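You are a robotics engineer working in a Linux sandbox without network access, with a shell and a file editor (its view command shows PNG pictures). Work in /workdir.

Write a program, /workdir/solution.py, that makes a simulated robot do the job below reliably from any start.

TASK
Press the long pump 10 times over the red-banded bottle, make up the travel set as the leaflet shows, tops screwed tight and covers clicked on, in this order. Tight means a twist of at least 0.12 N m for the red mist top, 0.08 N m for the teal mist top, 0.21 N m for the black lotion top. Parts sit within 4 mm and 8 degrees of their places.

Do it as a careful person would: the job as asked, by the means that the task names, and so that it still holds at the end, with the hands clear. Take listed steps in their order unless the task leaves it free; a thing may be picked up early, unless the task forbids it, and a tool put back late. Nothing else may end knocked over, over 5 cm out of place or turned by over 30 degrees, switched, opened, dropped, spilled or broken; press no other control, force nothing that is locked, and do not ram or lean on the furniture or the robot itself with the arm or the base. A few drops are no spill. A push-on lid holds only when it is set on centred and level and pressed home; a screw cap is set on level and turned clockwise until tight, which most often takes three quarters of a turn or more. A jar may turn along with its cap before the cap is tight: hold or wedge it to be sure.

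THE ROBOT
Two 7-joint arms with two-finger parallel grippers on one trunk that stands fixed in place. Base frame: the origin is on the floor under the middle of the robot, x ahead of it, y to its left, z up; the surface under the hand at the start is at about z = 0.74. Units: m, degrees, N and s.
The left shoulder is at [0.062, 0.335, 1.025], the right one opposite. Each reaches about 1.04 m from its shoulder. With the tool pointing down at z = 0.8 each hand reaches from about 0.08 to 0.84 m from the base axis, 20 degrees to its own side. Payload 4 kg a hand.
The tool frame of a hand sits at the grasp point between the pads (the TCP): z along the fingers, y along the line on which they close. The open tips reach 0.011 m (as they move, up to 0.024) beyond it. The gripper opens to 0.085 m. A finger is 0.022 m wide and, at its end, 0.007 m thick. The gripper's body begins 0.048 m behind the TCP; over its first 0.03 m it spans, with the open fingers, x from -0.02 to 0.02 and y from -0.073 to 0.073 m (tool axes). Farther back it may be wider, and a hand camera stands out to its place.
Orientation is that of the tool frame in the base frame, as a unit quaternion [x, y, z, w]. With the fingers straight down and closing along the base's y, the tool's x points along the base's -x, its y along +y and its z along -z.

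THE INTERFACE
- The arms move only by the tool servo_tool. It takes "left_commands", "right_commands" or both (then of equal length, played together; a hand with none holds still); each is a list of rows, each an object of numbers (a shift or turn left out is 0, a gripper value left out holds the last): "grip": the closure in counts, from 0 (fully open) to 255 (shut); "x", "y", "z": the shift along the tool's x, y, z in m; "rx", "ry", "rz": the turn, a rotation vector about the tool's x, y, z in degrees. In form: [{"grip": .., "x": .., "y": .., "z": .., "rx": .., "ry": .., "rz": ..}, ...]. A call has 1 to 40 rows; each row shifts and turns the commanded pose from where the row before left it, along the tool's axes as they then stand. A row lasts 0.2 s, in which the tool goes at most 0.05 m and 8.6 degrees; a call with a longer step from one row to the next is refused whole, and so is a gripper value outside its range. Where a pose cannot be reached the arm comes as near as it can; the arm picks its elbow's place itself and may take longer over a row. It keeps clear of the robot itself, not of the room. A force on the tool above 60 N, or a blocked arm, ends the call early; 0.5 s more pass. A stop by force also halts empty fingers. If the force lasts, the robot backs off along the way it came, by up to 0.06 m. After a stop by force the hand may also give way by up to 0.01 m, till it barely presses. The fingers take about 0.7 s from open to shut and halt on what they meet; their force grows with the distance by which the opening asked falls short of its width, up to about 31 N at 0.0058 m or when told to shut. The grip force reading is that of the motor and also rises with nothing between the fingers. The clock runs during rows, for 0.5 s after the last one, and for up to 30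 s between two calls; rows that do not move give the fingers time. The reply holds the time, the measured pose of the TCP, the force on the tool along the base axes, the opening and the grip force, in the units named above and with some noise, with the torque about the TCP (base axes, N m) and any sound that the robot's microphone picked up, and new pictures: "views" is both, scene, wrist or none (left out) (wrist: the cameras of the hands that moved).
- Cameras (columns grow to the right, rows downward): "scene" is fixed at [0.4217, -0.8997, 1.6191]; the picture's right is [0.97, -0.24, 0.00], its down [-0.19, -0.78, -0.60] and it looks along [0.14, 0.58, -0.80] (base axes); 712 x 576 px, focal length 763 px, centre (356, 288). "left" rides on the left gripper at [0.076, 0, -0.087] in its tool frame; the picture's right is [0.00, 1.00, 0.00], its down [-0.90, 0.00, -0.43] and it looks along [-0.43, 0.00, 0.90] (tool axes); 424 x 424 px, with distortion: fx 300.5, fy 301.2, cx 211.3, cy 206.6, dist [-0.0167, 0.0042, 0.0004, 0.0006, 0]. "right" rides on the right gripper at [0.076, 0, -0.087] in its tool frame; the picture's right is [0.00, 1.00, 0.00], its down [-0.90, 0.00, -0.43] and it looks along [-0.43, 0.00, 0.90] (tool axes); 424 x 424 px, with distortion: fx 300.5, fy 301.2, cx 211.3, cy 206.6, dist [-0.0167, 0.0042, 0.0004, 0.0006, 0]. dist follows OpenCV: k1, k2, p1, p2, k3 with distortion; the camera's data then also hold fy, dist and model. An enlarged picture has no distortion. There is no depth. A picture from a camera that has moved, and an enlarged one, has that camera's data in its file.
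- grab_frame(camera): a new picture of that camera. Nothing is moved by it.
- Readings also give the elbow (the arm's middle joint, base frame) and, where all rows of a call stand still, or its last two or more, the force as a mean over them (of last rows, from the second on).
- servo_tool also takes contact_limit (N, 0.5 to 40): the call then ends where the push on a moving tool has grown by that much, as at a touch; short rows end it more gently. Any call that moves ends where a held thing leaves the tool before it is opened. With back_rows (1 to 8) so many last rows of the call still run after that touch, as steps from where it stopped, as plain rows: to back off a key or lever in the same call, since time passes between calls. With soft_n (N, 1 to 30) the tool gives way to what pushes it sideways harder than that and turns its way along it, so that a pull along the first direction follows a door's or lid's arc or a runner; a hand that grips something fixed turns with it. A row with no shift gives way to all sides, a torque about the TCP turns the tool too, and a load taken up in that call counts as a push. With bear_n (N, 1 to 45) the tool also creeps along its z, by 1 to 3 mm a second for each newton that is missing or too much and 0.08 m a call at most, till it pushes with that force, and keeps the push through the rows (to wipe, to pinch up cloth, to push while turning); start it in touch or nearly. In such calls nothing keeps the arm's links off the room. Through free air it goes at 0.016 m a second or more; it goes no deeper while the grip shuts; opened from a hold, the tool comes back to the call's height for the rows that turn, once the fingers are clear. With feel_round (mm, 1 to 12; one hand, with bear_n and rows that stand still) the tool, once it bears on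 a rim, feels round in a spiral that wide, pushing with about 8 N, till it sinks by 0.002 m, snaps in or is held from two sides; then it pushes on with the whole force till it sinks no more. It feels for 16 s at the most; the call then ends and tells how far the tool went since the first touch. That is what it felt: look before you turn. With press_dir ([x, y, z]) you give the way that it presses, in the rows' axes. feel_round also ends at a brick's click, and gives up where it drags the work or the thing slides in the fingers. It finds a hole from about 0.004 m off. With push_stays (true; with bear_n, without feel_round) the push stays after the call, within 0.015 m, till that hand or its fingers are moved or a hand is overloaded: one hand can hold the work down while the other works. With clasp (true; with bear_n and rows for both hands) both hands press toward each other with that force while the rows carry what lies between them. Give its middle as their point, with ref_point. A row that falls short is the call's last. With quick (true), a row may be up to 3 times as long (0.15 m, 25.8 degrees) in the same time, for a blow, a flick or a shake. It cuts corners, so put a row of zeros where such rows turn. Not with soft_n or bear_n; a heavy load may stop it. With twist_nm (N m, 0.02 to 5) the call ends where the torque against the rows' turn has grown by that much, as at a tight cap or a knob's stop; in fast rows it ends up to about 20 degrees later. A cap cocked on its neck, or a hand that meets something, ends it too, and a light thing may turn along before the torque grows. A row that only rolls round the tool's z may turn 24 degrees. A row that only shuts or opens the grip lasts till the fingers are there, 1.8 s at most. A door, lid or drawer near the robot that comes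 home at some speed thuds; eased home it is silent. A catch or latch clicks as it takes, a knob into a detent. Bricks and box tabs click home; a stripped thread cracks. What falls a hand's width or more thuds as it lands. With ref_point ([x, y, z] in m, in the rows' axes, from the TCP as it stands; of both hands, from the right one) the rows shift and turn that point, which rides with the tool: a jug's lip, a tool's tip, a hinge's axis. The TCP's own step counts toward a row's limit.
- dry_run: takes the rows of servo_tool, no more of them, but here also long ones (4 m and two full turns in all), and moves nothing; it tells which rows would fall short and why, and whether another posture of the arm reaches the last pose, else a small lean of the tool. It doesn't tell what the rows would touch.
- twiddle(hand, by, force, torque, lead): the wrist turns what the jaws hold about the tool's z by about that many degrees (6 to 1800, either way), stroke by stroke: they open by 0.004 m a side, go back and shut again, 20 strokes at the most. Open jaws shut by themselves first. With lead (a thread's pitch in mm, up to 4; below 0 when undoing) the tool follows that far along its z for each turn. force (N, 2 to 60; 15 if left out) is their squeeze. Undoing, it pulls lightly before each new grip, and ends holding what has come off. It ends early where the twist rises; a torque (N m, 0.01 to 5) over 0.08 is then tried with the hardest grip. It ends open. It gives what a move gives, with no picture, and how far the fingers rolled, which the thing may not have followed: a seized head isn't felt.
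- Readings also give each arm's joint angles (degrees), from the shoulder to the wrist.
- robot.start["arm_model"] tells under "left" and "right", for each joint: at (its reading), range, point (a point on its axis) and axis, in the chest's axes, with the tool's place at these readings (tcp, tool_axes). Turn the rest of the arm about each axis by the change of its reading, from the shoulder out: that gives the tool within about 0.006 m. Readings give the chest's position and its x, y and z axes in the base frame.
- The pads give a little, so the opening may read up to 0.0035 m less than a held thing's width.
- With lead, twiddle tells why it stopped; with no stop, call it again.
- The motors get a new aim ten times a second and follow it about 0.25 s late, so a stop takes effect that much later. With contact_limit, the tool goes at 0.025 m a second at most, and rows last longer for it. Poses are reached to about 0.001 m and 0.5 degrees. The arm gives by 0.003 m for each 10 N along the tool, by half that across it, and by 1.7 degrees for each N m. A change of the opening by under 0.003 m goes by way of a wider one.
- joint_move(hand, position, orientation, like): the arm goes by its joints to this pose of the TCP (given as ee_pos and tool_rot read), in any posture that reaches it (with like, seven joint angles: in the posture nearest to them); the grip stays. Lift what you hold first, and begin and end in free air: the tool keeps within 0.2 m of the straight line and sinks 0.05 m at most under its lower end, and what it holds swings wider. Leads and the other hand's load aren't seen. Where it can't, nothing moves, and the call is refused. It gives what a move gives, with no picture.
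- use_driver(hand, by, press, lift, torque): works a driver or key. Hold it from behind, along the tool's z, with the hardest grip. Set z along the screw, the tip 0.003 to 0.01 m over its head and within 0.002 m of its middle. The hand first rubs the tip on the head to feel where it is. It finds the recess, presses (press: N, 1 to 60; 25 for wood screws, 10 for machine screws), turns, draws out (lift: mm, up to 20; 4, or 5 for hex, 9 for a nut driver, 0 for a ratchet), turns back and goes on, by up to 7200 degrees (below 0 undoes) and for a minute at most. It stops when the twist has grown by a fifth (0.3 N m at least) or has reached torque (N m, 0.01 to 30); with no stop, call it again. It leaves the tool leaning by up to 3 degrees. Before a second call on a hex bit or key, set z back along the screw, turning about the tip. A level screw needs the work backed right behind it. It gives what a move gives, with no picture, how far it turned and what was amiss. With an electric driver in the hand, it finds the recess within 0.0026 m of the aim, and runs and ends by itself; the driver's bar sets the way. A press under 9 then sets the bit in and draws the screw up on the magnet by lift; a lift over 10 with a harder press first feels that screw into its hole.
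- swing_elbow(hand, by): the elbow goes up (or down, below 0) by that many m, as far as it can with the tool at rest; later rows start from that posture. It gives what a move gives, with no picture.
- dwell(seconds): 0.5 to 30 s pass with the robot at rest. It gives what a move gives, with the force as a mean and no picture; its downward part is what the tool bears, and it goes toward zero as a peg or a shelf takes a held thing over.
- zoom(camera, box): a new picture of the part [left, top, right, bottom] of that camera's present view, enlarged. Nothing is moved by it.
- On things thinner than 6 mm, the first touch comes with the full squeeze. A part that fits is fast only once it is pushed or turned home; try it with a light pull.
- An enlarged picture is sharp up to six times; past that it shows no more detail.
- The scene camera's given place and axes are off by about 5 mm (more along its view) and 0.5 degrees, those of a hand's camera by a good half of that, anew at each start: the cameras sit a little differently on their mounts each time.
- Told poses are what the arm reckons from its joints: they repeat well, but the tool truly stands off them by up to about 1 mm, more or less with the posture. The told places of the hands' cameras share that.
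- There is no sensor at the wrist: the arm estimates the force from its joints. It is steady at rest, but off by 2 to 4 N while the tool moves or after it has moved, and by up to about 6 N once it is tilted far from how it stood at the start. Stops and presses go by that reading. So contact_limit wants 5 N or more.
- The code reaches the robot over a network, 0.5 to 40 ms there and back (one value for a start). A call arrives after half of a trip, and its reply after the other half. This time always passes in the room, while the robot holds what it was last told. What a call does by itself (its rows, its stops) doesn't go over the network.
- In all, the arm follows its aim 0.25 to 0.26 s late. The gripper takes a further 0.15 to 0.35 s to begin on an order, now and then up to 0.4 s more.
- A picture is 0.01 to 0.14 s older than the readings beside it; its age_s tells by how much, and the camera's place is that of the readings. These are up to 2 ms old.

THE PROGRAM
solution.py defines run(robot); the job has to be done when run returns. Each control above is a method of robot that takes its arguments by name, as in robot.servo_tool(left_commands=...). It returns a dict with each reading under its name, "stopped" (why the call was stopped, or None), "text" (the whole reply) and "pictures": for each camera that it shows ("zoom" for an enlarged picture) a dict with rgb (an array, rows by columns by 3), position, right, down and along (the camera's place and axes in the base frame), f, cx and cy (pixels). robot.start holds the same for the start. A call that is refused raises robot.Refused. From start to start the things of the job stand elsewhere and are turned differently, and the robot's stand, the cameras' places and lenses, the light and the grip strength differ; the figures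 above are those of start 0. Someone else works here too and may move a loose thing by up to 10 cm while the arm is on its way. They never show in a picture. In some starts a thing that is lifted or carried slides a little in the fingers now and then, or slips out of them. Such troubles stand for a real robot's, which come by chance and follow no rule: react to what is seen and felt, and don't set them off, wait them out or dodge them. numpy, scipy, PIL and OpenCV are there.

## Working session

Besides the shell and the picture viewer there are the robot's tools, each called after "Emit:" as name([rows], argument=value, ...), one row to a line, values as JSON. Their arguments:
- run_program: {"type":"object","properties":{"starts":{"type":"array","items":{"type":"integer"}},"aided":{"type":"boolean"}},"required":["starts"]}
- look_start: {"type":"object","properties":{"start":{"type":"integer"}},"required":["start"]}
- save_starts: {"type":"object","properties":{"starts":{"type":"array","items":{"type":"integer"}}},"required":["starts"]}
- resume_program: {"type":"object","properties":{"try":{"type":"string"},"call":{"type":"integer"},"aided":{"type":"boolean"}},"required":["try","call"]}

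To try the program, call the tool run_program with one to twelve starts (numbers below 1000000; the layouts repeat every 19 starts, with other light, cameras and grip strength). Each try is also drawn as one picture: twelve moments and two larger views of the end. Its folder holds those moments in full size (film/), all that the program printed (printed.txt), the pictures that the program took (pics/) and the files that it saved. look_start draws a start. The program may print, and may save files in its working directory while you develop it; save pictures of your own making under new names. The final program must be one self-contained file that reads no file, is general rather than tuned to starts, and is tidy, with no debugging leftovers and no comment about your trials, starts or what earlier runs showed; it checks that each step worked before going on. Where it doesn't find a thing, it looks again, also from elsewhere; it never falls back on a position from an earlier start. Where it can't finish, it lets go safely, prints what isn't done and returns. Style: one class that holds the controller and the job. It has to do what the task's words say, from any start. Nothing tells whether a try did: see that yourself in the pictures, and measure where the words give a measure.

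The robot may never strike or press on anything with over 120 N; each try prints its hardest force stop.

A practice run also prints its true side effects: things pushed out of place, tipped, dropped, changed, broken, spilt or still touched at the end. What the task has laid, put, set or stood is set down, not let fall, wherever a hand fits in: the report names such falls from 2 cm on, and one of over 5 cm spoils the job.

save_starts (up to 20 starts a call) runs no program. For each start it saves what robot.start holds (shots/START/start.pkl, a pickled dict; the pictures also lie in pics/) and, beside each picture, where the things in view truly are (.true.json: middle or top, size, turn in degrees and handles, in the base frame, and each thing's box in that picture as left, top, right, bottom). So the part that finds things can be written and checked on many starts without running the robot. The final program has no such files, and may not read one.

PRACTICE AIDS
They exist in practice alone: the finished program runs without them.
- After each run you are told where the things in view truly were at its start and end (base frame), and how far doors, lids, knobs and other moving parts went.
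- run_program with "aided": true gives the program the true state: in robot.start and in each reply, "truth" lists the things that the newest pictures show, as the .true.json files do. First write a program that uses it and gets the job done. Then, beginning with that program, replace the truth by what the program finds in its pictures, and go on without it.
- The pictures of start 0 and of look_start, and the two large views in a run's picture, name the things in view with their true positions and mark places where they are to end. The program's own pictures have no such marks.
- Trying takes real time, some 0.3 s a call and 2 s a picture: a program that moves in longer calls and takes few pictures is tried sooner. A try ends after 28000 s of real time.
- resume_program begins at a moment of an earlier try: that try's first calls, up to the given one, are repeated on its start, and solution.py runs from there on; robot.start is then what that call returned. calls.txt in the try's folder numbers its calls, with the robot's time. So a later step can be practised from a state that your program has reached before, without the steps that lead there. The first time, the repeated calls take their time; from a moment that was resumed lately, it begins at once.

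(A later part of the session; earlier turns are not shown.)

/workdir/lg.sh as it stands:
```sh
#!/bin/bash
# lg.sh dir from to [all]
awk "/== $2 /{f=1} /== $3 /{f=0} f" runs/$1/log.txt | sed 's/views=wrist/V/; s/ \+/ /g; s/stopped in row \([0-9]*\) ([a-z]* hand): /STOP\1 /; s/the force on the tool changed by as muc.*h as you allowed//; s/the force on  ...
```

```bash
cd /workdir && cat dev/harness.py
```

```text
# ======================= development harness =======================
import builtins, pickle, time, traceback, base64, zlib
np.set_printoptions(precision=4, suppress=True, linewidth=220)
NAMES={'red bottle':'red-banded bottle','teal bottle':'teal-banded bottle','black bottle':'black-banded bottle','jar':'balm jar','red cover':'red cover','teal cover':'teal cover','red top':'red mist top','teal top':'teal mist top','black top':'black lotion top','caddy':'bamboo caddy','pump':'round sanitiser bottle','rack':'drying stand','leaflet':'travel set leaflet'}
_log=open('log.txt','w')
def log(*a): builtins.print(*a,file=_log,flush=True)
def print(*a):
    builtins.print(*a); log('!!!',*a)
def extra(r): return [l for l in r['text'].split('\n') if l and not l.startswith(('left_','right_','chest','clock','right joints','left joints'))]
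class Proxy:
    def __init__(s,robot,n=0):
        s.r=robot; s.start=robot.start; s.Refused=robot.Refused; s.n=n; s.T={}; s.seen={}; s.job=None; s.rel=None; s.take(robot.start)
    def take(s,r):
        for t in r.get('truth') or []:
            old=s.T.get(t['name']); s.T[t['name']]=t; s.seen[t['name']]=s.n
            j=s.job; held=j.held['name'] if j and j.held else None
            if held and NAMES[held]==t['name'] and 'right_ee_pos' in r:
                rel=Rotation.from_quat(r['right_tool_rot']).inv().apply(np.subtract(t['centre'],r['right_ee_pos']))
                if s.rel is None or s.rel[0] is not j.held: s.rel=(j.held,rel,t.get('tilt',0))
                elif np.linalg.norm(rel-s.rel[1])>0.003 or abs(t.get('tilt',0)-s.rel[2])>2:
                    log('      ~ IN HAND',t['name'],((rel-s.rel[1])*1000).round(1),t['centre'],'yaw',t.get('yaw'),'tilt',t.get('tilt')); s.rel=(j.held,rel,t.get('tilt',0))
                continue
            if old and t['name'] in NAMES.values() and (np.linalg.norm(np.subtract(old['centre'],t['centre']))>0.004 or abs(old.get('tilt',0)-t.get('tilt',0))>3):
                log('      ~',t['name'],old['centre'],'->',t['centre'],'yaw',t.get('yaw'),'tilt',t.get('tilt'))
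    def __getattr__(s,name):
        def call(**kw):
            s.n+=1
            try: r=getattr(s.r,name)(**kw)
            except s.Refused as e:
                log('  #%d %s REFUSED %s'%(s.n,name,str(e)[:200])); raise
            if name=='dry_run':
                if 'short' in r['text']: log('  #%d dry'%s.n,r['text'][:230].replace('\n',' '))
                return r
            h=kw.get('hand') or ('left' if 'left_commands' in kw else 'right')
            if h+'_ee_pos' in r:
                rows=kw.get(h+'_commands') or []
                R=Rotation.from_quat(r[h+'_tool_rot']); yaw=azimuth(R.apply([0,1,0]))-90; f=R.apply([0,0,1])
                opt=' '.join('%s=%s'%(k[:5],v) for k,v in kw.items() if k in('contact_limit','twist_nm','bear_n','feel_round','views'))
                log('  #%d %.1f %s%d %s'%(s.n,r['clock'],h[0] if name=='servo_tool' else name,len(rows),opt),np.array(r[h+'_ee_pos']),'y%.1f p%.1f'%(yaw%360,np.degrees(np.arctan2(f[:2]@heading(yaw),-f[2]))),'F',r[h+'_contact_force'],'Tz',r[h+'_ft_torque'][2],'g',r[h+'_finger_gap'],'j',np.round(r[h+'_joint angles']).astype(int).tolist(),(r['stopped'] or '')[:90],' '.join(e[:160] for e in extra(r) if not e.startswith('stopped')) if r['stopped'] or 'heard' in r['text'] or 'feel_round' in kw else '')
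            s.take(r); return r
        return call
def foot_of(t):
    c=np.array(t['centre']); return c
STATE=('mount','table','things','held','placed','way','clutter','table_edge','presses')
class Dev(TravelSet):
    def __init__(s,robot):
        super().__init__(robot); s.views=[]; s.depth=0; s.title=''
    def state(s): return {k:getattr(s,k) for k in s.__dict__ if k not in('robot','now','shapes','views','depth','title')}
    def look(s):
        v=super().look()
        s.views.append(dict(n=s.robot.n,title=s.title,pic=s.now['pictures']['right'],gap=s.gap(),pose=s.pose(),frame=s.frame(),held=pickle.loads(pickle.dumps(s.held)),things=pickle.loads(pickle.dumps(s.things)),truth={k:t for k,t in s.robot.T.items() if s.robot.seen[k]==s.robot.n},mount=s.mount,table=s.table,placed=list(s.placed)))
        return v
    def err(s,name,place=None):
        t=s.robot.T.get(NAMES.get(name))
        if not t or name not in s.things: return ''
        p=s.things[name]['place'] if place is None else place
        return '%s err %s tilt %s z %s/%.4f yaw %s/%.0f (age %d)'%(name,((p-t['centre'][:2])*1000).round(1),t.get('tilt'),t.get('foot_top_z'),s.things[name]['base'],t.get('yaw'),wrap(s.things[name]['yaw']),s.robot.n-s.robot.seen[t['name']])
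    def spot(s,name,views,centre,half):
        s.fits=[]; ok=super().spot(name,views,centre,half); log('    spot',ok,'fit %.2f'%max(s.fits or [0]),s.err(name) or name); return ok
    def sharpen(s,*a):
        r=super().sharpen(*a); s.fits=getattr(s,'fits',[])+[r[1]]; return r
    def inspect_load(s,view):
        n=s.held['name']; f0=s.held['foot']; s.fits=[0]; super().inspect_load(view); log('    load',s.err(n),'slid %.1f'%(1000*np.linalg.norm(s.held['foot']-f0)),'seen',(s.held['seen']*1000).round(1))
    def sight(s,slot,goal,*a):
        p=goal['place'].copy(); super().sight(slot,goal,*a); log('    sight shift',((goal['place']-p)*1000).round(1),'fit %.2f'%max(s.fits[1:]),goal['place'])
    def release(s,*a,**k):
        n=s.held['name']; super().release(*a,**k); log('    released',s.err(n))
    def find_spout(s,views,place):
        r=super().find_spout(views,place); t=s.robot.T.get('long pump')
        log('    spout',r,azimuth(np.subtract(t['centre'],t['handles'][0])) if t else ''); return r
    def find_lotion_spout(s,view):
        r=super().find_lotion_spout(view); T=s.robot.T; log('    lotion',wrap(r[0]),'%.2f'%r[1],'true',T.get(NAMES['black top'],{}).get('yaw'),'caddy',T.get(NAMES['caddy'],{}).get('yaw'),wrap(s.things['caddy']['yaw'])); return r
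    def lower(s,place,base,*a):
        r=super().lower(place,base,*a); log('    lower left %.4f'%r,s.err(s.held['name'])); return r
    def feel_in(s,*a):
        n=s.robot.n; super().feel_in(*a); log('    felt in',s.robot.n-n-1)
    def wind(s,*a,**k):
        r=super().wind(*a,**k); T=s.robot.T; n=s.held['name']
        if r: log('    wound %.0f total %.0f twist %.2f'%(r,s.turned+r,s.now['right_ft_torque'][2]-s.now['left_ft_torque'][2]),T.get(NAMES[n],{}).get('yaw'),T.get(NAMES[n.split()[0]+' bottle'],{}).get('yaw'),T.get(NAMES[n],{}).get('foot_top_z'))
        return r
    def work_spot(s):
        r=super().work_spot(); log('    work spot',r); return r
    def save(s):
        pickle.dump(s.views,open('views.pkl','wb'))
    def steps(s):
        def wrapped(i,title,step):
            def go():
                s.title=title; t0=time.process_time()
                log('== %d %s  call %d clock %.1f'%(i,title,s.robot.n,s.now['clock']))
                if not hasattr(s,'mark%d'%i):
                    setattr(s,'mark%d'%i,1); pickle.dump((s.robot.n,{k:v for k,v in s.state().items() if not k.startswith('mark')}),open('state%02d.pkl'%i,'wb'))
                try: step()
                finally: log('   cpu %.1f'%(time.process_time()-t0)); s.save()
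            return go
        return [(t,wrapped(i,t,f)) for i,(t,f) in enumerate(super().steps())][FIRST:LAST]
FIRST,LAST,RESUME=0,99,None
def begin(robot):
    n,state=pickle.loads(zlib.decompress(base64.b64decode(RESUME))) if RESUME else (0,{})
    job=Dev(Proxy(robot,n)); job.__dict__.update(state); job.robot.job=job; return job
def run(robot):
    job=begin(robot)
    try: job.work()
    except Exception: log(traceback.format_exc()); raise
    finally: job.save()
```

Emit:
resume_program(try="015_start16", call=199, aided=true)

```text
start 16: the program ran to its end; ended at 675 s after 250 calls; force stops 0; side effects: none; picture: runs/019_start16/film.png
truly, at the start (base frame, m): long pump middle [0.668, -0.506, 0.94], slid to -0.0 (shut 0.0, open 0.02); red-banded bottle middle [0.529, -0.569, 0.785], turned -90.0 degrees; bamboo caddy middle [0.48, -0.321, 0.755], turned -135.0 degrees; teal-banded bottle middle [0.643, -0.303, 0.785], turned -16.0 degrees; black-banded bottle middle [0.719, -0.399, 0.785], turned -169.0 degrees; balm jar middle [0.705, -0.309, 0.762], turned 162.0 degrees; red mist top middle [0.67, -0.165, 0.794], turned 180.0 degrees; red cover middle [0.55, -0.165, 0.754], turned 0.0 degrees; teal mist top middle [0.67, -0.213, 0.794], turned 180.0 degrees; teal cover middle [0.57, -0.1, 0.754], turned 0.0 degrees; black lotion top middle [0.67, -0.117, 0.793], turned 180.0 degrees
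truly, at the end (base frame, m): long pump middle [0.669, -0.506, 0.94], slid to -0.0 (shut 0.0, open 0.02); red-banded bottle middle [0.405, -0.419, 0.791], turned -115.0 degrees; bamboo caddy middle [0.469, -0.38, 0.755], turned 30.0 degrees; teal-banded bottle middle [0.446, -0.394, 0.791], turned -26.0 degrees; black-banded bottle middle [0.487, -0.369, 0.791], turned 131.0 degrees; balm jar middle [0.705, -0.309, 0.762], turned 162.0 degrees; red mist top middle [0.405, -0.419, 0.799], turned -37.0 degrees; red cover middle [0.55, -0.165, 0.754], turned 0.0 degrees; teal mist top middle [0.446, -0.394, 0.799], turned -6.0 degrees; teal cover middle [0.57, -0.1, 0.754], turned 0.0 degrees; black lotion top middle [0.487, -0.369, 0.798], turned 29.0 degrees; teal mist button middle [0.446, -0.394, 0.857], slid to -0.0 (shut 0.0, open 0.005); black lotion pump middle [0.492, -0.367, 0.857], slid to -0.0 (shut 0.0, open 0.006); red mist button middle [0.405, -0.419, 0.857], slid to -0.0 (shut 0.0, open 0.005); long-spouted pump top middle [0.675, -0.519, 0.829], turned -154.0 degrees; round sanitiser bottle middle [0.675, -0.519, 0.819], turned -154.0 degrees
truly, parts that move: long pump slides from 0 (shut) to 20 (open) mm: -0 at the start, -0 to -0 on the way, -0 at the end; teal mist button slides from 0 (shut) to 5 (open) mm: -0 at the start, -0 to -0 on the way, -0 at the end; red mist button slides from 0 (shut) to 5 (open) mm: -0 at the start, -0 to -0 on the way, -0 at the end; black lotion pump slides from 0 (shut) to 6 (open) mm: -0 at the start, -0 to -0 on the way, -0 at the end
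turning the lotion spout: the right hand has no clear way
turning the lotion spout: the right hand has no clear way
turning the lotion spout: the right hand has no clear way
turning the lotion spout: the right hand has no clear way
turning the lotion spout: the right hand has no clear way
turning the lotion spout: the right hand has no clear way
Not done: turning the lotion spout, the red cover, the teal cover, the jar
```

```bash
cd /workdir && W=200 ./lg.sh 019_start16 7 11 all | head -230
```

```text
== 7 setting on the red top call 199 clock 285.2
 #201 287.6 r7 [ 0.6679 -0.1795 0.9215] y260.2 p-9.8 F [0.7, 0.1, 2.0] Tz 0.05 g 0.036 
 #202 288.2 r1 V [ 0.6675 -0.1798 0.922 ] y259.9 p-9.9 F [0.2, 0.7, 1.7] Tz -0.05 g 0.036 
 spot True fit 0.75 red top err [ 0.1 -0. ] tilt 0 z [0.747, 0.84]/0.8211 yaw 180.0/-180 (age 0)
 #204 289.1 r1 [ 0.6677 -0.1784 0.9086] y260.0 p-10.3 F [2.4, 2.5, 1.5] Tz 0.14 g 0.036 
 #205 292.2 r13 conta=7 [ 0.6701 -0.1683 0.8474] y260.0 p-9.9 F [-0.2, 0.7, 1.5] Tz 0.35 g 0.036 
 #206 292.9 r1 [ 0.6687 -0.1678 0.8497] y260.0 p-9.9 F [0.0, 0.2, 0.1] Tz 0.21 g 0.036 
 #207 293.6 r1 [ 0.6695 -0.1691 0.849 ] y260.0 p-10.0 F [0.2, 0.5, -0.1] Tz 0.32 g 0.036 
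 #208 294.3 r1 [ 0.6696 -0.1673 0.8491] y260.0 p-10.0 F [0.4, -0.6, 0.2] Tz 0.28 g 0.036 
 #209 295.0 r1 [ 0.6695 -0.1674 0.849 ] y260.0 p-10.0 F [0.5, -0.5, 0.4] Tz 0.29 g 0.036 
 #210 296.3 r1 [ 0.6702 -0.1682 0.8489] y260.0 p-10.0 F [0.8, 0.2, 0.7] Tz 0.29 g 0.0223 
 #211 297.0 r1 V [ 0.6702 -0.1682 0.849 ] y260.0 p-10.0 F [0.9, -0.1, 1.0] Tz 0.3 g 0.0223 
 #212 298.8 r6 [ 0.6685 -0.1678 0.9345] y260.0 p-10.0 F [0.9, 0.3, 0.3] Tz -0.09 g 0.0223 
 #214 303.4 r20 [ 0.3946 -0.4302 0.9545] y230.3 p-9.6 F [0.6, 0.2, 0.8] Tz 0.25 g 0.0223 
 #215 304.1 r1 V [ 0.3948 -0.4304 0.955 ] y230.1 p-9.6 F [0.3, 0.9, 0.2] Tz 0.21 g 0.0223 
 load red top err [-0.4 -0. ] tilt 1 z [0.853, 0.947]/0.9272 yaw 151.0/150 (age 0) slid 0.0 seen [1.6 0.5 0.3]
 sight shift [-1.7 -1. ] fit 0.78 [ 0.4044 -0.4171]
 #217 308.6 l19 [ 0.3729 -0.3643 0.8052] y119.7 p-79.9 F [-0.3, 3.2, 0.4] Tz -0.14 g 0.0413 
 #218 309.3 l1 [ 0.3825 -0.3776 0.8042] y120.2 p-79.7 F [0.0, 4.7, 1.1] Tz -0.48 g 0.0413 
 #219 310.0 l1 [ 0.3823 -0.3773 0.8041] y120.2 p-79.7 F [0.0, 4.6, 1.1] Tz -0.49 g 0.0413 
 #220 310.7 l1 [ 0.3812 -0.378 0.8041] y120.2 p-79.7 F [0.2, 4.1, 1.1] Tz -0.44 g 0.0413 
 #221 312.6 l7 conta=7 [ 0.3989 -0.4068 0.7984] y119.8 p-80.1 F [-0.1, 4.2, 1.9] Tz -0.21 g 0.0413 
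 #222 313.3 l1 [ 0.3996 -0.4078 0.7985] y119.8 p-80.1 F [-1.1, 3.9, 1.7] Tz -0.05 g 0.0413 
 #223 314.0 l1 [ 0.3986 -0.4081 0.7969] y119.8 p-80.1 F [-0.1, 3.4, 1.3] Tz -0.08 g 0.0413 
 #224 315.3 l1 [ 0.3987 -0.4081 0.7981] y119.8 p-80.1 F [-0.7, 4.0, 1.4] Tz -0.09 g 0.03 
 #226 316.1 r1 [ 0.3928 -0.4311 0.9553] y230.1 p-10.1 F [-0.1, 0.7, 0.7] Tz 0.1 g 0.0223 
 #227 316.8 r1 V [ 0.3934 -0.4311 0.9549] y230.1 p-10.2 F [0.4, 0.5, 0.0] Tz 0.04 g 0.0223 
 load red top err [-0.4 0.3] tilt 0 z [0.853, 0.946]/0.9272 yaw 151.0/150 (age 0) slid 0.0 seen [1.6 0.5 0.3]
 sight shift [-0.9 -0.7] fit 0.78 [ 0.4035 -0.4178]
 #228 317.7 r1 [ 0.4014 -0.4207 0.9546] y230.2 p-10.1 F [0.4, -0.3, -0.3] Tz 0.04 g 0.0223 
 #229 321.6 r17 conta=7 [ 0.4018 -0.4196 0.8704] y230.1 p-10.0 F [0.7, 0.7, 0.5] Tz 0.4 g 0.0223 
 #230 322.3 r1 [ 0.401 -0.4201 0.8717] y230.0 p-9.7 F [0.9, 0.5, -0.2] Tz 0.32 g 0.0223 
 #231 323.0 r1 [ 0.4018 -0.4207 0.8704] y230.0 p-9.7 F [0.2, 0.7, -0.1] Tz 0.29 g 0.0223 
 #232 324.2 r4 conta=6 [ 0.4026 -0.4201 0.866 ] y230.1 p-10.0 F [0.3, -0.4, 0.4] Tz 0.34 g 0.0223 STOP3 
 lower left 0.0064 red top err [-0.3 0.2] tilt 0 z [0.764, 0.857]/0.8382 yaw 151.0/150 (age 0)
 #233 324.9 r1 [ 0.4025 -0.4203 0.8658] y230.1 p-10.2 F [0.4, 0.8, 5.0] Tz 0.27 g 0.0223 
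 #234 327.4 r10 [ 0.4001 -0.4199 0.864 ] y229.7 p-9.9 F [3.4, 0.6, 1.0] Tz 0.09 g 0.0223 
 felt in 1
 #235 328.6 r3 conta=8 [ 0.4005 -0.4201 0.8598] y229.7 p-9.6 F [1.0, 1.3, 2.4] Tz 0.27 g 0.0223 STOP3 
 lower left 0.0002 red top err [-0.6 -0.8] tilt 1 z [0.757, 0.851]/0.8320 yaw 151.0/150 (age 0)
 #236 329.3 r1 [ 0.4006 -0.4206 0.8598] y229.7 p-9.9 F [1.4, 1.6, 6.7] Tz 0.3 g 0.0223 
 cpu 1.3
== 8 tightening the red top call 236 clock 329.3
 #237 334.6 r24 twist=0.5 [ 0.4055 -0.4149 0.8579] y50.3 p-10.1 F [0.3, 0.1, 5.5] Tz 0.26 g 0.0223 
 #238 336.2 r1 [ 0.4053 -0.415 0.858 ] y50.3 p-10.0 F [1.2, -0.2, 0.4] Tz 0.09 g 0.0355 
 #239 337.3 r3 [ 0.4112 -0.4085 0.9007] y50.3 p-9.8 F [0.7, 0.4, -0.6] Tz -0.18 g 0.0355 
 released red top err [-0.6 0.6] tilt 0 z [0.756, 0.85]/0.8300 yaw -28.0/-29 (age 0)
 #241 343.3 r27 [ 0.4024 -0.4176 0.9007] y229.9 p0.3 F [1.3, 1.0, 0.6] Tz 0.27 g 0.0355 
 #242 345.6 r9 conta=7 [ 0.4027 -0.4172 0.8559] y229.9 p0.3 F [0.4, 0.9, 0.6] Tz 0.36 g 0.0355 
 #243 346.3 r1 [ 0.4022 -0.4177 0.8568] y229.9 p-0.1 F [-0.4, 0.7, 0.2] Tz 0.35 g 0.0355 
 #244 347.4 r1 [ 0.4024 -0.4178 0.8568] y229.9 p-0.1 F [0.5, 0.4, 0.1] Tz 0.3 g 0.0223 
 #245 352.7 r24 twist=0.5 [ 0.4034 -0.4175 0.855 ] y50.1 p0.5 F [2.2, 2.3, 3.8] Tz 0.21 g 0.0223 
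 #246 353.8 r1 [ 0.4028 -0.4184 0.8541] y50.1 p-0.0 F [0.9, 0.0, 0.5] Tz 0.2 g 0.0355 
 #247 354.9 r3 [ 0.4026 -0.4185 0.8997] y50.1 p0.4 F [0.8, 0.3, 0.1] Tz 0.13 g 0.0355 
 released red top err [0.3 0.5] tilt 0 z [0.754, 0.848]/0.8282 yaw 152.0/151 (age 0)
 #249 360.9 r27 [ 0.4033 -0.4171 0.899 ] y230.1 p-0.0 F [1.1, 0.2, 0.3] Tz 0.28 g 0.0355 
 #250 363.2 r9 conta=7 [ 0.4036 -0.4174 0.8537] y230.1 p-0.0 F [0.9, 0.2, 1.8] Tz 0.08 g 0.0355 
 #251 363.9 r1 [ 0.4025 -0.4181 0.8549] y230.1 p-0.0 F [1.3, 0.8, 0.7] Tz -0.05 g 0.0355 
 #252 364.6 r1 [ 0.4036 -0.4172 0.8552] y230.1 p-0.0 F [1.3, 0.5, 0.6] Tz -0.04 g 0.0355 
 #253 365.7 r1 [ 0.4036 -0.4171 0.8553] y230.1 p0.5 F [0.3, 0.3, 1.1] Tz 0.0 g 0.0223 
 #254 373.2 r23 twist=0.5 [ 0.4031 -0.418 0.8536] y61.4 p0.2 F [0.8, 0.5, 3.8] Tz 0.37 g 0.0223 
 wound 528 total 528 twist 0.67 -16.0 -108.0 [0.753, 0.846]
 #255 374.1 r2 [ 0.4032 -0.4178 0.8535] y49.8 p-0.1 F [0.3, -0.3, 2.9] Tz 0.18 g 0.0223 
 wound 12 total 539 twist 0.37 -28.0 -108.0 [0.752, 0.846]
 #256 375.2 r1 [ 0.4033 -0.4176 0.8523] y49.7 p-0.1 F [0.7, -0.2, 0.6] Tz 0.09 g 0.0355 
 #257 376.3 r3 [ 0.4035 -0.4178 0.8975] y49.8 p0.0 F [0.9, 1.1, -0.6] Tz 0.17 g 0.0355 
 released red top err [0.4 0.3] tilt 0 z [0.752, 0.846]/0.8264 yaw -27.0/-30 (age 0)
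 #259 382.3 r27 [ 0.4032 -0.4179 0.8975] y229.5 p-0.0 F [1.2, 0.6, 0.3] Tz 0.28 g 0.0355 
 #260 384.6 r9 conta=7 [ 0.4036 -0.4175 0.852 ] y230.1 p0.2 F [1.1, 0.5, 1.8] Tz 0.22 g 0.0355 
 #261 385.4 r1 [ 0.4038 -0.4177 0.8533] y230.1 p0.0 F [1.0, 0.8, 0.8] Tz 0.18 g 0.0355 
 #262 386.6 r1 [ 0.4033 -0.4178 0.8534] y230.1 p0.0 F [0.2, 1.3, 1.4] Tz 0.33 g 0.0223 
 #263 387.6 r2 [ 0.4034 -0.4179 0.8534] y219.2 p0.1 F [0.8, 1.8, 0.0] Tz 0.83 g 0.0223 
 wound 11 total 550 twist 1.48 -30.0 -108.0 [0.752, 0.846]
 #264 388.6 l1 [ 0.3977 -0.4084 0.7979] y119.8 p-80.1 F [-1.4, 3.4, -0.1] Tz -0.12 g 0.0415 
 #265 389.9 l4 [ 0.3707 -0.3615 0.8073] y119.9 p-80.1 F [0.4, 2.3, 2.0] Tz -0.35 g 0.0415 
 #266 391.1 r1 [ 0.4041 -0.4185 0.8535] y218.2 p0.2 F [2.2, 0.7, 0.1] Tz 0.16 g 0.0355 
 #267 392.4 r4 [ 0.4034 -0.4182 0.9231] y218.2 p-0.1 F [0.2, -0.8, -1.0] Tz -0.11 g 0.0355 
 released red top err [-0.5 0.6] tilt 0 z [0.752, 0.846]/0.8265 yaw -31.0/-41 (age 0)
 cpu 0.6
== 9 setting on the teal top call 267 clock 392.4
 #269 395.8 r9 [ 0.6599 -0.2264 0.9225] y229.9 p-9.9 F [0.5, 0.8, -0.8] Tz 0.17 g 0.0355 
 #270 397.2 r1 V [ 0.6599 -0.2251 0.9227] y229.9 p-9.9 F [0.1, 0.5, -0.8] Tz 0.18 g 0.0355 
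 spot True fit 0.96 teal top err [0.1 0.3] tilt 0 z [0.747, 0.84]/0.8211 yaw 180.0/-180 (age 0)
 #272 398.0 r1 [ 0.6619 -0.2228 0.9079] y229.9 p-9.9 F [-0.5, -0.7, -0.1] Tz 0.36 g 0.0355 
 #273 400.9 r12 conta=7 [ 0.669 -0.2148 0.8482] y229.9 p-9.9 F [-0.4, -0.3, 1.6] Tz 0.25 g 0.0355 
 #274 401.8 r1 [ 0.6679 -0.215 0.8495] y230.4 p-10.3 F [1.0, 0.1, 0.2] Tz 0.23 g 0.0355 
 #275 402.9 r1 [ 0.6677 -0.2148 0.8495] y230.2 p-10.3 F [0.5, 0.1, 0.4] Tz 0.26 g 0.0223 
 #276 403.6 r1 V [ 0.6676 -0.2148 0.8494] y230.2 p-10.3 F [0.6, 0.1, 0.1] Tz 0.26 g 0.0223 
 #277 405.3 r6 [ 0.668 -0.2166 0.9344] y229.9 p-10.1 F [0.4, 1.0, -0.7] Tz -0.12 g 0.0223 
 #279 409.3 r17 [ 0.4319 -0.4077 0.9549] y229.7 p-9.9 F [1.1, 0.5, 1.2] Tz 0.17 g 0.0223 
 #280 410.1 r1 V [ 0.432 -0.4075 0.9552] y229.9 p-9.9 F [1.3, 0.4, 0.9] Tz 0.16 g 0.0223 
 load teal top err [ 0. -0.3] tilt 0 z [0.852, 0.946]/0.9248 yaw 180.0/-180 (age 0) slid 2.0 seen [0.9 0.1 0.2]
 sight shift [0.9 1.4] fit 0.60 [ 0.4451 -0.3926]
 #282 411.7 l5 [ 0.4144 -0.3408 0.8061] y119.8 p-80.1 F [0.7, 2.0, 3.3] Tz -0.36 g 0.0415 
 #283 412.4 l1 [ 0.4228 -0.3525 0.8051] y119.8 p-80.1 F [0.4, 2.4, 0.5] Tz -0.25 g 0.0415 
 #284 413.1 l1 [ 0.4217 -0.353 0.8049] y119.8 p-80.1 F [0.4, 2.6, 0.3] Tz -0.33 g 0.0415 
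 #285 413.8 l1 [ 0.4225 -0.3537 0.804 ] y119.8 p-80.1 F [-0.2, 2.1, 1.3] Tz -0.19 g 0.0415 
 #286 415.7 l7 conta=7 [ 0.4396 -0.3823 0.7982] y120.3 p-80.1 F [-0.4, 3.6, 0.2] Tz -0.14 g 0.0415 
 #287 416.4 l1 [ 0.4397 -0.3836 0.7978] y119.8 p-79.8 F [-0.7, 4.6, -0.2] Tz -0.28 g 0.0415 
 #288 418.2 l1 [ 0.4396 -0.3836 0.7979] y119.7 p-79.8 F [-0.9, 4.9, 0.4] Tz -0.3 g 0.03 
 #290 419.1 r1 [ 0.4336 -0.4062 0.9575] y230.3 p-9.9 F [1.6, -0.4, 1.0] Tz 0.2 g 0.0223 
 #291 419.8 r1 V [ 0.4334 -0.4064 0.9571] y230.3 p-9.9 F [1.6, -0.4, 0.7] Tz 0.26 g 0.0223 
 load teal top err [ 0.4 -0.2] tilt 0 z [0.854, 0.948]/0.9267 yaw -180.0/-179 (age 0) slid 0.0 seen [0.9 0.1 0.2]
 sight shift [-0.1 -0.6] fit 0.61 [ 0.445 -0.3931]
 #292 420.5 r1 [ 0.4445 -0.3954 0.9576] y230.4 p-9.9 F [0.9, 0.2, -0.1] Tz 0.03 g 0.0223 
 #293 424.4 r17 conta=7 [ 0.4424 -0.3955 0.8724] y230.4 p-10.4 F [1.2, 0.8, 0.4] Tz 0.36 g 0.0223 
 #294 425.1 r1 [ 0.4434 -0.3945 0.8741] y230.4 p-10.0 F [0.3, 1.2, 0.0] Tz 0.22 g 0.0223 
 #295 425.8 r1 [ 0.4427 -0.3952 0.8738] y230.4 p-10.0 F [0.6, 0.7, -0.3] Tz 0.17 g 0.0223 
 #296 427.6 r5 conta=6 [ 0.4428 -0.3955 0.86 ] y230.3 p-9.9 F [0.4, 0.7, 0.8] Tz 0.26 g 0.0223 STOP5 
 lower left -0.0022 teal top err [-0.2 -0.3] tilt 0 z [0.757, 0.851]/0.8296 yaw -179.0/-179 (age 0)
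 #297 428.3 r1 [ 0.4429 -0.3955 0.8599] y230.3 p-9.9 F [-0.2, 0.7, 4.9] Tz 0.23 g 0.0223 
 cpu 1.1
== 10 tightening the teal top call 297 clock 428.3
 #298 434.2 r25 twist=0.5 [ 0.4478 -0.391 0.8587] y50.1 p-10.1 F [-1.0, 0.8, 4.8] Tz 0.26 g 0.0223 
 #299 435.8 r1 [ 0.4478 -0.3909 0.8588] y50.1 p-10.1 F [-0.2, 0.2, 0.5] Tz 0.26 g 0.0355 
 #300 436.9 r3 [ 0.4523 -0.3846 0.9006] y50.2 p-10.1 F [1.2, -0.1, -0.1] Tz -0.17 g 0.0355 
 released teal top err [ 0.4 -0.4] tilt 0 z [0.756, 0.849]/0.8306 yaw 0.0/0 (age 0)
 #302 442.9 r27 [ 0.4444 -0.3935 0.9015] y229.8 p0.2 F [0.7, -0.2, 1.5] Tz 0.21 g 0.0355 
 #303 445.2 r9 conta=7 [ 0.446 -0.394 0.857] y229.7 p0.0 F [-0.1, 1.0, 0.3] Tz 0.24 g 0.0355 
 #304 445.9 r1 [ 0.4458 -0.3922 0.8572] y230.2 p-0.5 F [0.4, 0.6, 0.1] Tz 0.08 g 0.0355 
 #305 446.6 r1 [ 0.4457 -0.3937 0.856 ] y230.2 p-0.5 F [0.2, 1.2, 0.3] Tz 0.11 g 0.0355 
 #306 447.7 r1 [ 0.4454 -0.3935 0.856 ] y230.2 p-0.5 F [-0.5, 1.3, 0.2] Tz 0.14 g 0.0223 
 #307 453.6 r25 twist=0.5 [ 0.4452 -0.393 0.8545] y50.1 p0.0 F [0.7, 0.5, 3.4] Tz 0.02 g 0.0223 
 #308 454.7 r1 [ 0.4452 -0.393 0.8544] y50.2 p0.0 F [1.3, 0.6, 1.0] Tz 0.05 g 0.0355 
 #309 455.8 r3 [ 0.4452 -0.3928 0.8989] y50.1 p-0.3 F [-0.1, 0.0, -0.4] Tz 0.11 g 0.0355 
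 released teal top err [0.4 0. ] tilt 0 z [0.754, 0.848]/0.8291 yaw -179.0/-180 (age 0)
 #311 461.8 r27 [ 0.4452 -0.3928 0.9005] y229.8 p0.3 F [1.1, 0.7, 1.3] Tz 0.37 g 0.0355 
 #312 464.3 r10 conta=7 [ 0.4455 -0.3924 0.8565] y229.8 p-0.3 F [1.2, 0.6, 0.8] Tz 0.34 g 0.0355 
 #313 465.1 r1 [ 0.4453 -0.3928 0.8552] y230.3 p0.1 F [1.4, 0.5, 0.0] Tz 0.2 g 0.0355 
 #314 466.4 r1 [ 0.4453 -0.3931 0.8556] y230.3 p-0.0 F [1.4, 0.9, 0.0] Tz 0.17 g 0.0223 
 #315 471.9 r23 twist=0.5 [ 0.4451 -0.3936 0.8539] y62.9 p0.2 F [0.9, 1.0, 2.6] Tz 0.32 g 0.0223 
 wound 528 total 528 twist 0.17 13.0 -19.0 [0.753, 0.846]
 #316 472.8 r2 [ 0.4452 -0.3934 0.8537] y50.9 p-0.1 F [0.3, 0.2, 3.9] Tz 0.21 g 0.0223 
 wound 12 total 540 twist 0.31 2.0 -19.0 [0.752, 0.846]
 #317 474.4 r1 [ 0.4445 -0.3924 0.853 ] y50.4 p-0.2 F [1.0, 0.5, 1.1] Tz 0.16 g 0.0355 
 #318 475.5 r3 [ 0.4448 -0.3928 0.8986] y50.4 p-0.0 F [-0.4, 0.5, -1.7] Tz 0.06 g 0.0355 
 released teal top err [ 0.1 -0.5] tilt 0 z [0.752, 0.846]/0.8272 yaw 1.0/1 (age 0)
 #320 481.5 r27 [ 0.4448 -0.3927 0.8977] y230.2 p0.2 F [0.8, 0.3, 0.5] Tz 0.25 g 0.0355 
 #321 483.8 r9 conta=7 [ 0.4455 -0.393 0.8535] y230.2 p0.2 F [0.7, 0.6, 0.9] Tz 0.28 g 0.0355 
 #322 484.5 r1 [ 0.4456 -0.3943 0.8539] y229.7 p-0.3 F [1.3, 0.5, 0.0] Tz 0.13 g 0.0355 
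 #323 485.2 r1 [ 0.4453 -0.3938 0.8529] y229.8 p-0.2 F [1.2, 1.1, 0.2] Tz 0.21 g 0.0355 
 #324 486.5 r1 [ 0.4449 -0.3935 0.853 ] y229.8 p-0.2 F [1.0, 1.3, 0.2] Tz 0.13 g 0.0223 
 #325 487.6 r2 [ 0.445 -0.3928 0.8528] y218.9 p-0.2 F [1.4, -0.2, -0.9] Tz 0.72 g 0.0228 
 wound 11 total 551 twist 1.20 0.0 -20.0 [0.752, 0.846]
 #326 488.7 l1 [ 0.4398 -0.3839 0.7977] y119.7 p-79.8 F [-0.5, 1.4, 0.9] Tz 0.05 g 0.042 
 #327 490.1 l4 [ 0.4122 -0.3371 0.8082] y119.8 p-79.9 F [-0.2, 1.5, 0.4] Tz -0.18 g 0.042 
 #328 491.2 r1 [ 0.4448 -0.3929 0.8528] y218.0 p-0.1 F [-0.4, -0.7, -1.0] Tz 0.37 g 0.0355 
 #329 492.6 r4 [ 0.4445 -0.3932 0.9233] y218.0 p-0.1 F [0.1, 0.9, -1.6] Tz -0.06 g 0.0355 
 released teal top err [-0.1 0.1] tilt 0 z [0.752, 0.846]/0.8270 yaw -1.0/-11 (age 0)
 cpu 0.5
```

```bash
cd /workdir && W=220 ./lg.sh 019_start16 11 99 all | head -150
```

```text
== 11 setting on the black top call 329 clock 492.6
 #331 495.0 r9 [ 0.6706 -0.1177 0.9219] y180.3 p0.2 F [0.3, -0.5, -0.7] Tz 0.05 g 0.0355 
 #332 495.7 r1 V [ 0.6706 -0.1174 0.9224] y180.5 p0.0 F [0.0, -0.3, -0.9] Tz 0.04 g 0.0355 
 spot True fit 0.52 black top err [-0.6 0.6] tilt 0 z [0.747, 0.838]/0.8211 yaw 180.0/-180 (age 0)
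 #334 496.5 r1 [ 0.6693 -0.1156 0.9074] y180.0 p-0.1 F [1.2, 1.2, -0.4] Tz 0.2 g 0.0355 
 #335 499.6 r13 conta=7 [ 0.6689 -0.1171 0.8466] y180.5 p0.1 F [1.2, 0.8, 0.2] Tz 0.3 g 0.0355 
 #336 500.3 r1 [ 0.6699 -0.1165 0.8487] y180.5 p0.0 F [0.3, 0.4, -0.2] Tz 0.2 g 0.0355 
 #337 501.6 r1 [ 0.6699 -0.1168 0.8482] y179.9 p0.0 F [0.6, 0.3, -0.5] Tz 0.18 g 0.0228 
 #338 502.3 r1 V [ 0.6699 -0.1168 0.8482] y179.9 p0.0 F [0.6, 0.3, -0.6] Tz 0.21 g 0.0228 
 #339 504.0 r6 [ 0.6691 -0.1169 0.9318] y180.3 p0.1 F [0.2, 0.9, -1.2] Tz 0.03 g 0.0228 
 #341 507.9 r15 [ 0.4793 -0.3805 0.9556] y230.3 p0.0 F [1.5, 1.4, 0.2] Tz 0.15 g 0.0228 
 #342 508.6 r1 V [ 0.4793 -0.3802 0.9552] y230.3 p0.3 F [1.4, 0.9, -0.3] Tz 0.21 g 0.0228 
 load black top err [-0.1 -0.7] tilt 0 z [0.853, 0.945]/0.9261 yaw -130.0/-130 (age 0) slid 2.0 seen [ 0. -0. 0.]
 sight shift [0.1 0.2] fit 0.55 [ 0.4874 -0.3683]
 #344 510.2 l5 [ 0.4572 -0.3163 0.8064] y119.7 p-79.9 F [1.2, 2.9, -0.1] Tz -0.35 g 0.042 
 #345 510.9 l1 [ 0.4647 -0.3291 0.8047] y120.2 p-80.0 F [-0.1, 3.4, 1.6] Tz -0.38 g 0.042 
 #346 512.9 l7 conta=7 [ 0.4823 -0.3584 0.7978] y120.2 p-80.0 F [0.0, 2.6, 1.4] Tz -0.06 g 0.042 
 #347 513.6 l1 [ 0.4815 -0.3589 0.7974] y119.9 p-79.9 F [0.8, 3.2, 1.2] Tz -0.21 g 0.042 
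 #348 515.2 l1 [ 0.4814 -0.3591 0.7976] y119.8 p-79.9 F [-0.1, 2.2, 1.0] Tz -0.11 g 0.0307 
 #350 516.1 r1 [ 0.478 -0.379 0.956] y229.8 p-0.3 F [1.1, 0.4, -0.8] Tz 0.3 g 0.0228 
 #351 516.8 r1 V [ 0.4781 -0.379 0.9558] y229.8 p-0.3 F [0.9, 0.4, -0.7] Tz 0.3 g 0.0228 
 load black top err [-0.1 -0.3] tilt 0 z [0.854, 0.946]/0.9267 yaw -130.0/-130 (age 0) slid 0.0 seen [ 0. -0. 0.]
 sight shift [-0.5 -0.5] fit 0.50 [ 0.4868 -0.3688]
 #352 517.6 r1 [ 0.4867 -0.3693 0.9558] y229.8 p0.3 F [1.1, 0.4, -0.3] Tz 0.22 g 0.0228 
 #353 521.5 r17 conta=7 [ 0.4881 -0.3673 0.872 ] y229.8 p-0.1 F [2.2, -0.5, -0.5] Tz 0.22 g 0.0228 
 #354 522.2 r1 [ 0.4871 -0.3683 0.872 ] y229.9 p-0.3 F [2.3, -0.5, -0.4] Tz 0.2 g 0.0228 
 #355 523.5 r5 conta=6 [ 0.4869 -0.368 0.8653] y229.9 p-0.1 F [1.6, -0.1, 0.7] Tz 0.28 g 0.0228 STOP4 
 lower left 0.0044 black top err [-0.4 -0.3] tilt 0 z [0.764, 0.856]/0.8362 yaw -130.0/-130 (age 0)
 #356 524.2 r1 [ 0.4871 -0.3681 0.8652] y229.9 p-0.2 F [0.7, 0.9, 6.5] Tz 0.34 g 0.0228 
 #357 526.7 r10 [ 0.4859 -0.3689 0.8633] y230.1 p0.1 F [1.2, -0.3, -0.9] Tz 0.11 g 0.0228 
 felt in 1
 #358 527.6 r2 conta=8 [ 0.4863 -0.3689 0.8588] y230.1 p0.1 F [0.9, 0.3, 6.3] Tz 0.12 g 0.0228 
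 lower left -0.0021 black top err [-1.1 -0.3] tilt 1 z [0.757, 0.849]/0.8297 yaw -130.0/-130 (age 0)
 #359 528.3 r1 [ 0.4865 -0.3689 0.8587] y230.1 p0.1 F [-0.2, -0.2, 10.4] Tz 0.15 g 0.0228 
 cpu 1.2
== 12 tightening the black top call 359 clock 528.3
 #360 534.6 r25 twist=0.5 [ 0.4869 -0.369 0.8572] y50.1 p0.2 F [-0.2, 0.1, 12.8] Tz 0.09 g 0.0228 
 #361 536.5 r1 [ 0.4866 -0.3692 0.8574] y50.1 p0.2 F [1.1, 0.2, -0.5] Tz 0.12 g 0.036 
 #362 537.6 r3 [ 0.4872 -0.367 0.8964] y50.1 p-0.1 F [0.8, -0.9, -1.0] Tz 0.25 g 0.036 
 released black top err [-0.6 -0.2] tilt 0 z [0.756, 0.848]/0.8302 yaw 50.0/50 (age 0)
 #364 543.6 r27 [ 0.4857 -0.3698 0.9001] y230.1 p0.2 F [1.8, -0.7, 1.2] Tz 0.32 g 0.036 
 #365 545.9 r9 conta=7 [ 0.4868 -0.3692 0.8568] y230.1 p0.1 F [0.3, 0.8, 0.4] Tz 0.34 g 0.036 
 #366 546.6 r1 [ 0.4864 -0.3693 0.8569] y230.1 p-0.4 F [0.6, 0.5, 0.0] Tz 0.26 g 0.036 
 #367 547.9 r1 [ 0.4864 -0.3693 0.8571] y230.1 p-0.4 F [0.2, 0.4, 0.2] Tz 0.27 g 0.0228 
 #368 553.4 r25 twist=0.5 [ 0.487 -0.3686 0.8552] y49.9 p0.0 F [0.2, 0.5, 2.3] Tz 0.16 g 0.0228 
 #369 554.7 r1 [ 0.4871 -0.3687 0.8543] y49.9 p0.0 F [1.2, 1.0, -0.4] Tz 0.15 g 0.036 
 #370 555.8 r3 [ 0.4868 -0.3685 0.8992] y49.8 p-0.3 F [1.1, -0.3, -0.4] Tz -0.13 g 0.036 
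 released black top err [0.1 0.4] tilt 0 z [0.754, 0.846]/0.8283 yaw -130.0/-130 (age 0)
 #372 561.9 r27 [ 0.4868 -0.3685 0.8993] y229.9 p-0.2 F [2.0, 0.2, 0.0] Tz 0.28 g 0.036 
 #373 564.2 r9 conta=7 [ 0.4862 -0.3688 0.8542] y229.9 p-0.2 F [0.8, 0.9, 1.2] Tz 0.23 g 0.036 
 #374 564.9 r1 [ 0.4878 -0.368 0.8547] y229.9 p0.4 F [1.5, 0.6, 0.2] Tz 0.1 g 0.036 
 #375 565.6 r1 [ 0.4878 -0.368 0.8547] y229.9 p0.3 F [1.4, 0.6, 0.4] Tz 0.14 g 0.036 
 #376 566.3 r1 [ 0.487 -0.3688 0.8547] y229.9 p0.3 F [1.6, 0.7, -0.1] Tz 0.14 g 0.036 
 #377 567.6 r1 [ 0.487 -0.3688 0.8548] y229.9 p0.3 F [1.9, 0.7, 0.0] Tz 0.12 g 0.0228 
 #378 572.8 r23 twist=0.5 [ 0.4869 -0.3691 0.8531] y62.8 p0.3 F [0.8, -0.3, 4.2] Tz 0.48 g 0.0228 
 wound 527 total 527 twist 0.90 63.0 151.0 [0.753, 0.844]
 #379 573.7 r2 [ 0.4867 -0.3689 0.853 ] y50.8 p-0.3 F [0.7, -1.7, 2.7] Tz 0.43 g 0.0228 
 wound 12 total 539 twist 0.90 51.0 151.0 [0.752, 0.844]
 #380 574.8 r1 [ 0.4862 -0.3685 0.8515] y50.3 p-0.1 F [0.1, -0.3, 0.7] Tz 0.19 g 0.036 
 #381 575.9 r3 [ 0.4867 -0.3683 0.8978] y50.3 p-0.3 F [0.2, -0.2, -0.9] Tz -0.11 g 0.036 
 released black top err [-0.6 -0.3] tilt 0 z [0.752, 0.844]/0.8265 yaw 52.0/51 (age 0)
 #383 582.0 r27 [ 0.486 -0.3683 0.8966] y230.8 p0.0 F [1.5, 0.6, -0.2] Tz -0.03 g 0.036 
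 #384 584.3 r9 conta=7 [ 0.4862 -0.3695 0.8528] y230.8 p0.0 F [-0.1, 0.3, 1.5] Tz 0.22 g 0.036 
 #385 585.0 r1 [ 0.4871 -0.3693 0.8524] y230.7 p-0.1 F [0.6, 0.5, 0.2] Tz 0.1 g 0.036 
 #386 585.7 r1 [ 0.4864 -0.3692 0.8531] y230.8 p-0.1 F [0.7, 0.3, -0.3] Tz -0.01 g 0.036 
 #387 587.0 r1 [ 0.4865 -0.3692 0.8531] y230.8 p-0.1 F [0.4, 0.4, -0.1] Tz -0.01 g 0.0228 
 #388 587.9 r2 [ 0.4868 -0.3687 0.8531] y219.4 p-0.2 F [2.0, 0.2, -0.3] Tz 0.29 g 0.0223 
 wound 11 total 551 twist 0.81 49.0 151.0 [0.752, 0.844]
 #389 589.0 l1 [ 0.4814 -0.359 0.7978] y119.9 p-79.9 F [-0.8, 3.1, 0.7] Tz -0.04 g 0.0413 
 #390 590.4 l4 [ 0.4541 -0.3117 0.8069] y119.8 p-80.0 F [0.6, 2.8, 0.2] Tz -0.25 g 0.0413 
 #391 591.5 r3 [ 0.487 -0.3682 0.8532] y199.3 p-0.2 F [2.1, -0.2, -0.5] Tz -0.02 g 0.0223 
 wound 20 total 570 twist 0.31 29.0 131.0 [0.752, 0.845]
 #392 592.6 r1 [ 0.4871 -0.3685 0.8532] y199.3 p-0.2 F [2.0, -0.4, -0.5] Tz -0.02 g 0.0355 
 #393 594.0 r4 [ 0.4866 -0.3684 0.9236] y199.3 p-0.3 F [0.6, 0.3, -0.5] Tz -0.1 g 0.0355 
 released black top err [-0. 0.7] tilt 0 z [0.752, 0.844]/0.8266 yaw 29.0/30 (age 0)
 cpu 0.6
== 13 taking the left hand away call 393 clock 594.0
 #395 597.7 l15 [0.4299 0.1998 1.0512] y90.1 p-79.6 F [-0.2, 1.4, 0.8] Tz 0.23 g 0.0415 
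 cpu 0.1
== 14 turning the lotion spout call 395 clock 597.7
 #397 602.5 r21 [ 0.4112 -0.4179 0.9483] y33.4 p20.2 F [1.2, 0.9, -0.2] Tz 0.1 g 0.0852 
 #398 603.2 r1 V [ 0.4114 -0.418 0.9483] y33.5 p20.0 F [1.2, 0.8, -0.5] Tz 0.15 g 0.0852 
 #400 605.2 r7 [ 0.4638 -0.4196 0.9567] y83.6 p10.1 F [0.6, 0.2, 0.7] Tz 0.2 g 0.0852 
 #401 605.9 r1 V [ 0.464 -0.4197 0.9566] y83.5 p10.2 F [0.4, 0.5, 0.8] Tz 0.27 g 0.0852 
 #403 608.5 r10 [ 0.4474 -0.3679 0.9596] y154.1 p-9.9 F [0.7, 0.3, -1.2] Tz 0.13 g 0.0852 
 #404 609.2 r1 V [ 0.4476 -0.3682 0.9598] y154.0 p-9.9 F [0.3, 0.1, -1.2] Tz 0.12 g 0.0852 
 spot True fit 0.94 caddy err [0.5 0.6] tilt 0 z [0.74, 0.77]/0.7411 yaw 30.0/31 (age 0)
 cpu 2.8
!!! turning the lotion spout: the right hand has no clear way
== 14 turning the lotion spout call 404 clock 609.2
 #406 615.4 r16 [ 0.4115 -0.4185 0.9477] y33.4 p19.8 F [1.0, 0.7, -0.4] Tz 0.08 g 0.0852 
 #407 616.1 r1 V [ 0.4115 -0.4186 0.9477] y33.5 p19.7 F [0.5, 0.2, -0.5] Tz 0.12 g 0.0852 
 #409 618.1 r7 [ 0.4657 -0.4188 0.9576] y84.0 p10.1 F [-0.2, 0.8, -0.4] Tz -0.03 g 0.0852 
 #410 618.8 r1 V [ 0.4657 -0.4187 0.9578] y83.9 p10.1 F [-0.1, 0.8, -0.9] Tz -0.05 g 0.0852 
 #412 621.4 r10 [ 0.4488 -0.3685 0.9596] y153.6 p-9.9 F [1.4, 0.3, -1.1] Tz 0.08 g 0.0852 
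 #413 622.1 r1 V [ 0.4488 -0.3685 0.9596] y153.6 p-9.9 F [1.1, -0.2, -1.1] Tz 0.02 g 0.0852 
 spot True fit 0.93 caddy err [0.5 0.6] tilt 0 z [0.74, 0.77]/0.7411 yaw 30.0/31 (age 0)
 cpu 2.9
!!! turning the lotion spout: the right hand has no clear way
== 14 turning the lotion spout call 413 clock 622.1
 #415 628.5 r16 [ 0.4116 -0.4179 0.947 ] y33.9 p20.0 F [0.7, 1.9, -0.3] Tz 0.02 g 0.0852 
 #416 629.2 r1 V [ 0.4115 -0.4179 0.9483] y33.9 p20.0 F [0.8, 1.8, -1.1] Tz -0.08 g 0.0852 
 #418 631.2 r7 [ 0.4658 -0.4185 0.9569] y83.9 p9.9 F [-0.2, 0.7, 0.3] Tz 0.09 g 0.0852 
 #419 631.9 r1 V [ 0.4657 -0.4185 0.9568] y83.7 p10.0 F [0.3, 0.4, 0.4] Tz 0.06 g 0.0852 
 #421 634.5 r10 [ 0.4475 -0.3683 0.9598] y154.0 p-10.3 F [0.9, -0.5, -1.4] Tz -0.02 g 0.0852 
 #422 635.2 r1 V [ 0.4476 -0.3683 0.9597] y153.8 p-10.3 F [1.2, -0.5, -1.3] Tz 0.0 g 0.0852 
 spot True fit 0.94 caddy err [0.5 0.6] tilt 0 z [0.74, 0.77]/0.7411 yaw 30.0/31 (age 0)
 cpu 2.9
!!! turning the lotion spout: the right hand has no clear way
== 14 turning the lotion spout call 422 clock 635.2
 #424 641.6 r16 [ 0.4123 -0.4187 0.9474] y33.8 p19.9 F [-0.1, 2.4, 0.8] Tz -0.17 g 0.0852 
 #425 642.3 r1 V [ 0.4124 -0.4186 0.9475] y34.1 p19.8 F [-0.1, 2.3, 0.4] Tz -0.2 g 0.0852 
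 #427 644.3 r7 [ 0.4656 -0.419 0.9575] y83.7 p9.9 F [0.5, 1.7, 0.7] Tz 0.12 g 0.0852 
 #428 645.0 r1 V [ 0.4657 -0.4185 0.9575] y83.5 p9.9 F [0.8, 1.3, 0.0] Tz 0.14 g 0.0852 
 #430 647.6 r10 [ 0.4477 -0.3689 0.9593] y153.8 p-9.8 F [-0.1, 0.1, -0.2] Tz 0.15 g 0.0852 
 #431 648.3 r1 V [ 0.4486 -0.369 0.9595] y153.9 p-9.8 F [-0.5, 0.3, -0.3] Tz 0.15 g 0.0852 
 spot True fit 0.94 caddy err [0.5 0.6] tilt 0 z [0.74, 0.77]/0.7411 yaw 30.0/31 (age 0)
 cpu 2.9
!!! turning the lotion spout: the right hand has no clear way
== 14 turning the lotion spout call 431 clock 648.3
 #433 654.7 r16 [ 0.4118 -0.4177 0.9481] y33.5 p20.0 F [-0.1, -0.7, -0.4] Tz 0.21 g 0.0852 
 #434 655.4 r1 V [ 0.4119 -0.4176 0.9482] y33.7 p19.9 F [-0.2, 0.1, -0.6] Tz 0.13 g 0.0852 
 #436 657.5 r7 [ 0.4654 -0.4182 0.9562] y83.8 p10.3 F [0.3, -0.3, 0.1] Tz 0.11 g 0.0852 
 #437 658.2 r1 V [ 0.4654 -0.4182 0.9562] y83.8 p10.2 F [0.3, 0.8, 0.1] Tz 0.23 g 0.0852 
 #439 660.8 r10 [ 0.4485 -0.3684 0.9599] y154.0 p-9.9 F [1.3, -0.1, -0.6] Tz 0.24 g 0.0852 
 #440 661.5 r1 V [ 0.4487 -0.3688 0.9602] y153.9 p-9.9 F [1.4, -0.2, -0.8] Tz 0.18 g 0.0852 
 spot True fit 0.93 caddy err [0.7 0.7] tilt 0 z [0.74, 0.77]/0.7411 yaw 30.0/31 (age 0)
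 cpu 2.8
!!! turning the lotion spout: the right hand has no clear way
== 14 turning the lotion spout call 440 clock 661.5
 #442 667.8 r16 [ 0.412 -0.4176 0.9481] y33.5 p20.4 F [1.4, 0.0, -0.3] Tz 0.22 g 0.0852 
 #443 668.5 r1 V [ 0.412 -0.4177 0.9482] y33.7 p20.2 F [1.4, -0.1, -0.3] Tz 0.19 g 0.0852 
 #445 670.5 r7 [ 0.4659 -0.4178 0.9569] y83.8 p9.7 F [0.3, 0.6, 0.1] Tz 0.09 g 0.0852 
 #446 671.2 r1 V [ 0.4657 -0.418 0.9569] y83.6 p9.7 F [0.8, 0.2, 0.2] Tz 0.09 g 0.0852 
 #448 673.8 r10 [ 0.4483 -0.3689 0.9603] y153.9 p-9.9 F [2.1, 0.3, -0.5] Tz -0.09 g 0.0852 
 #449 674.5 r1 V [ 0.4484 -0.369 0.9604] y154.0 p-9.9 F [2.2, -0.1, -0.4] Tz -0.09 g 0.0852 
 spot True fit 0.93 caddy err [0.6 0.7] tilt 0 z [0.74, 0.77]/0.7411 yaw 30.0/31 (age 0)
 cpu 2.9
!!! turning the lotion spout: the right hand has no clear way
!!! Not done: turning the lotion spout, the red cover, the teal cover, the jar
```

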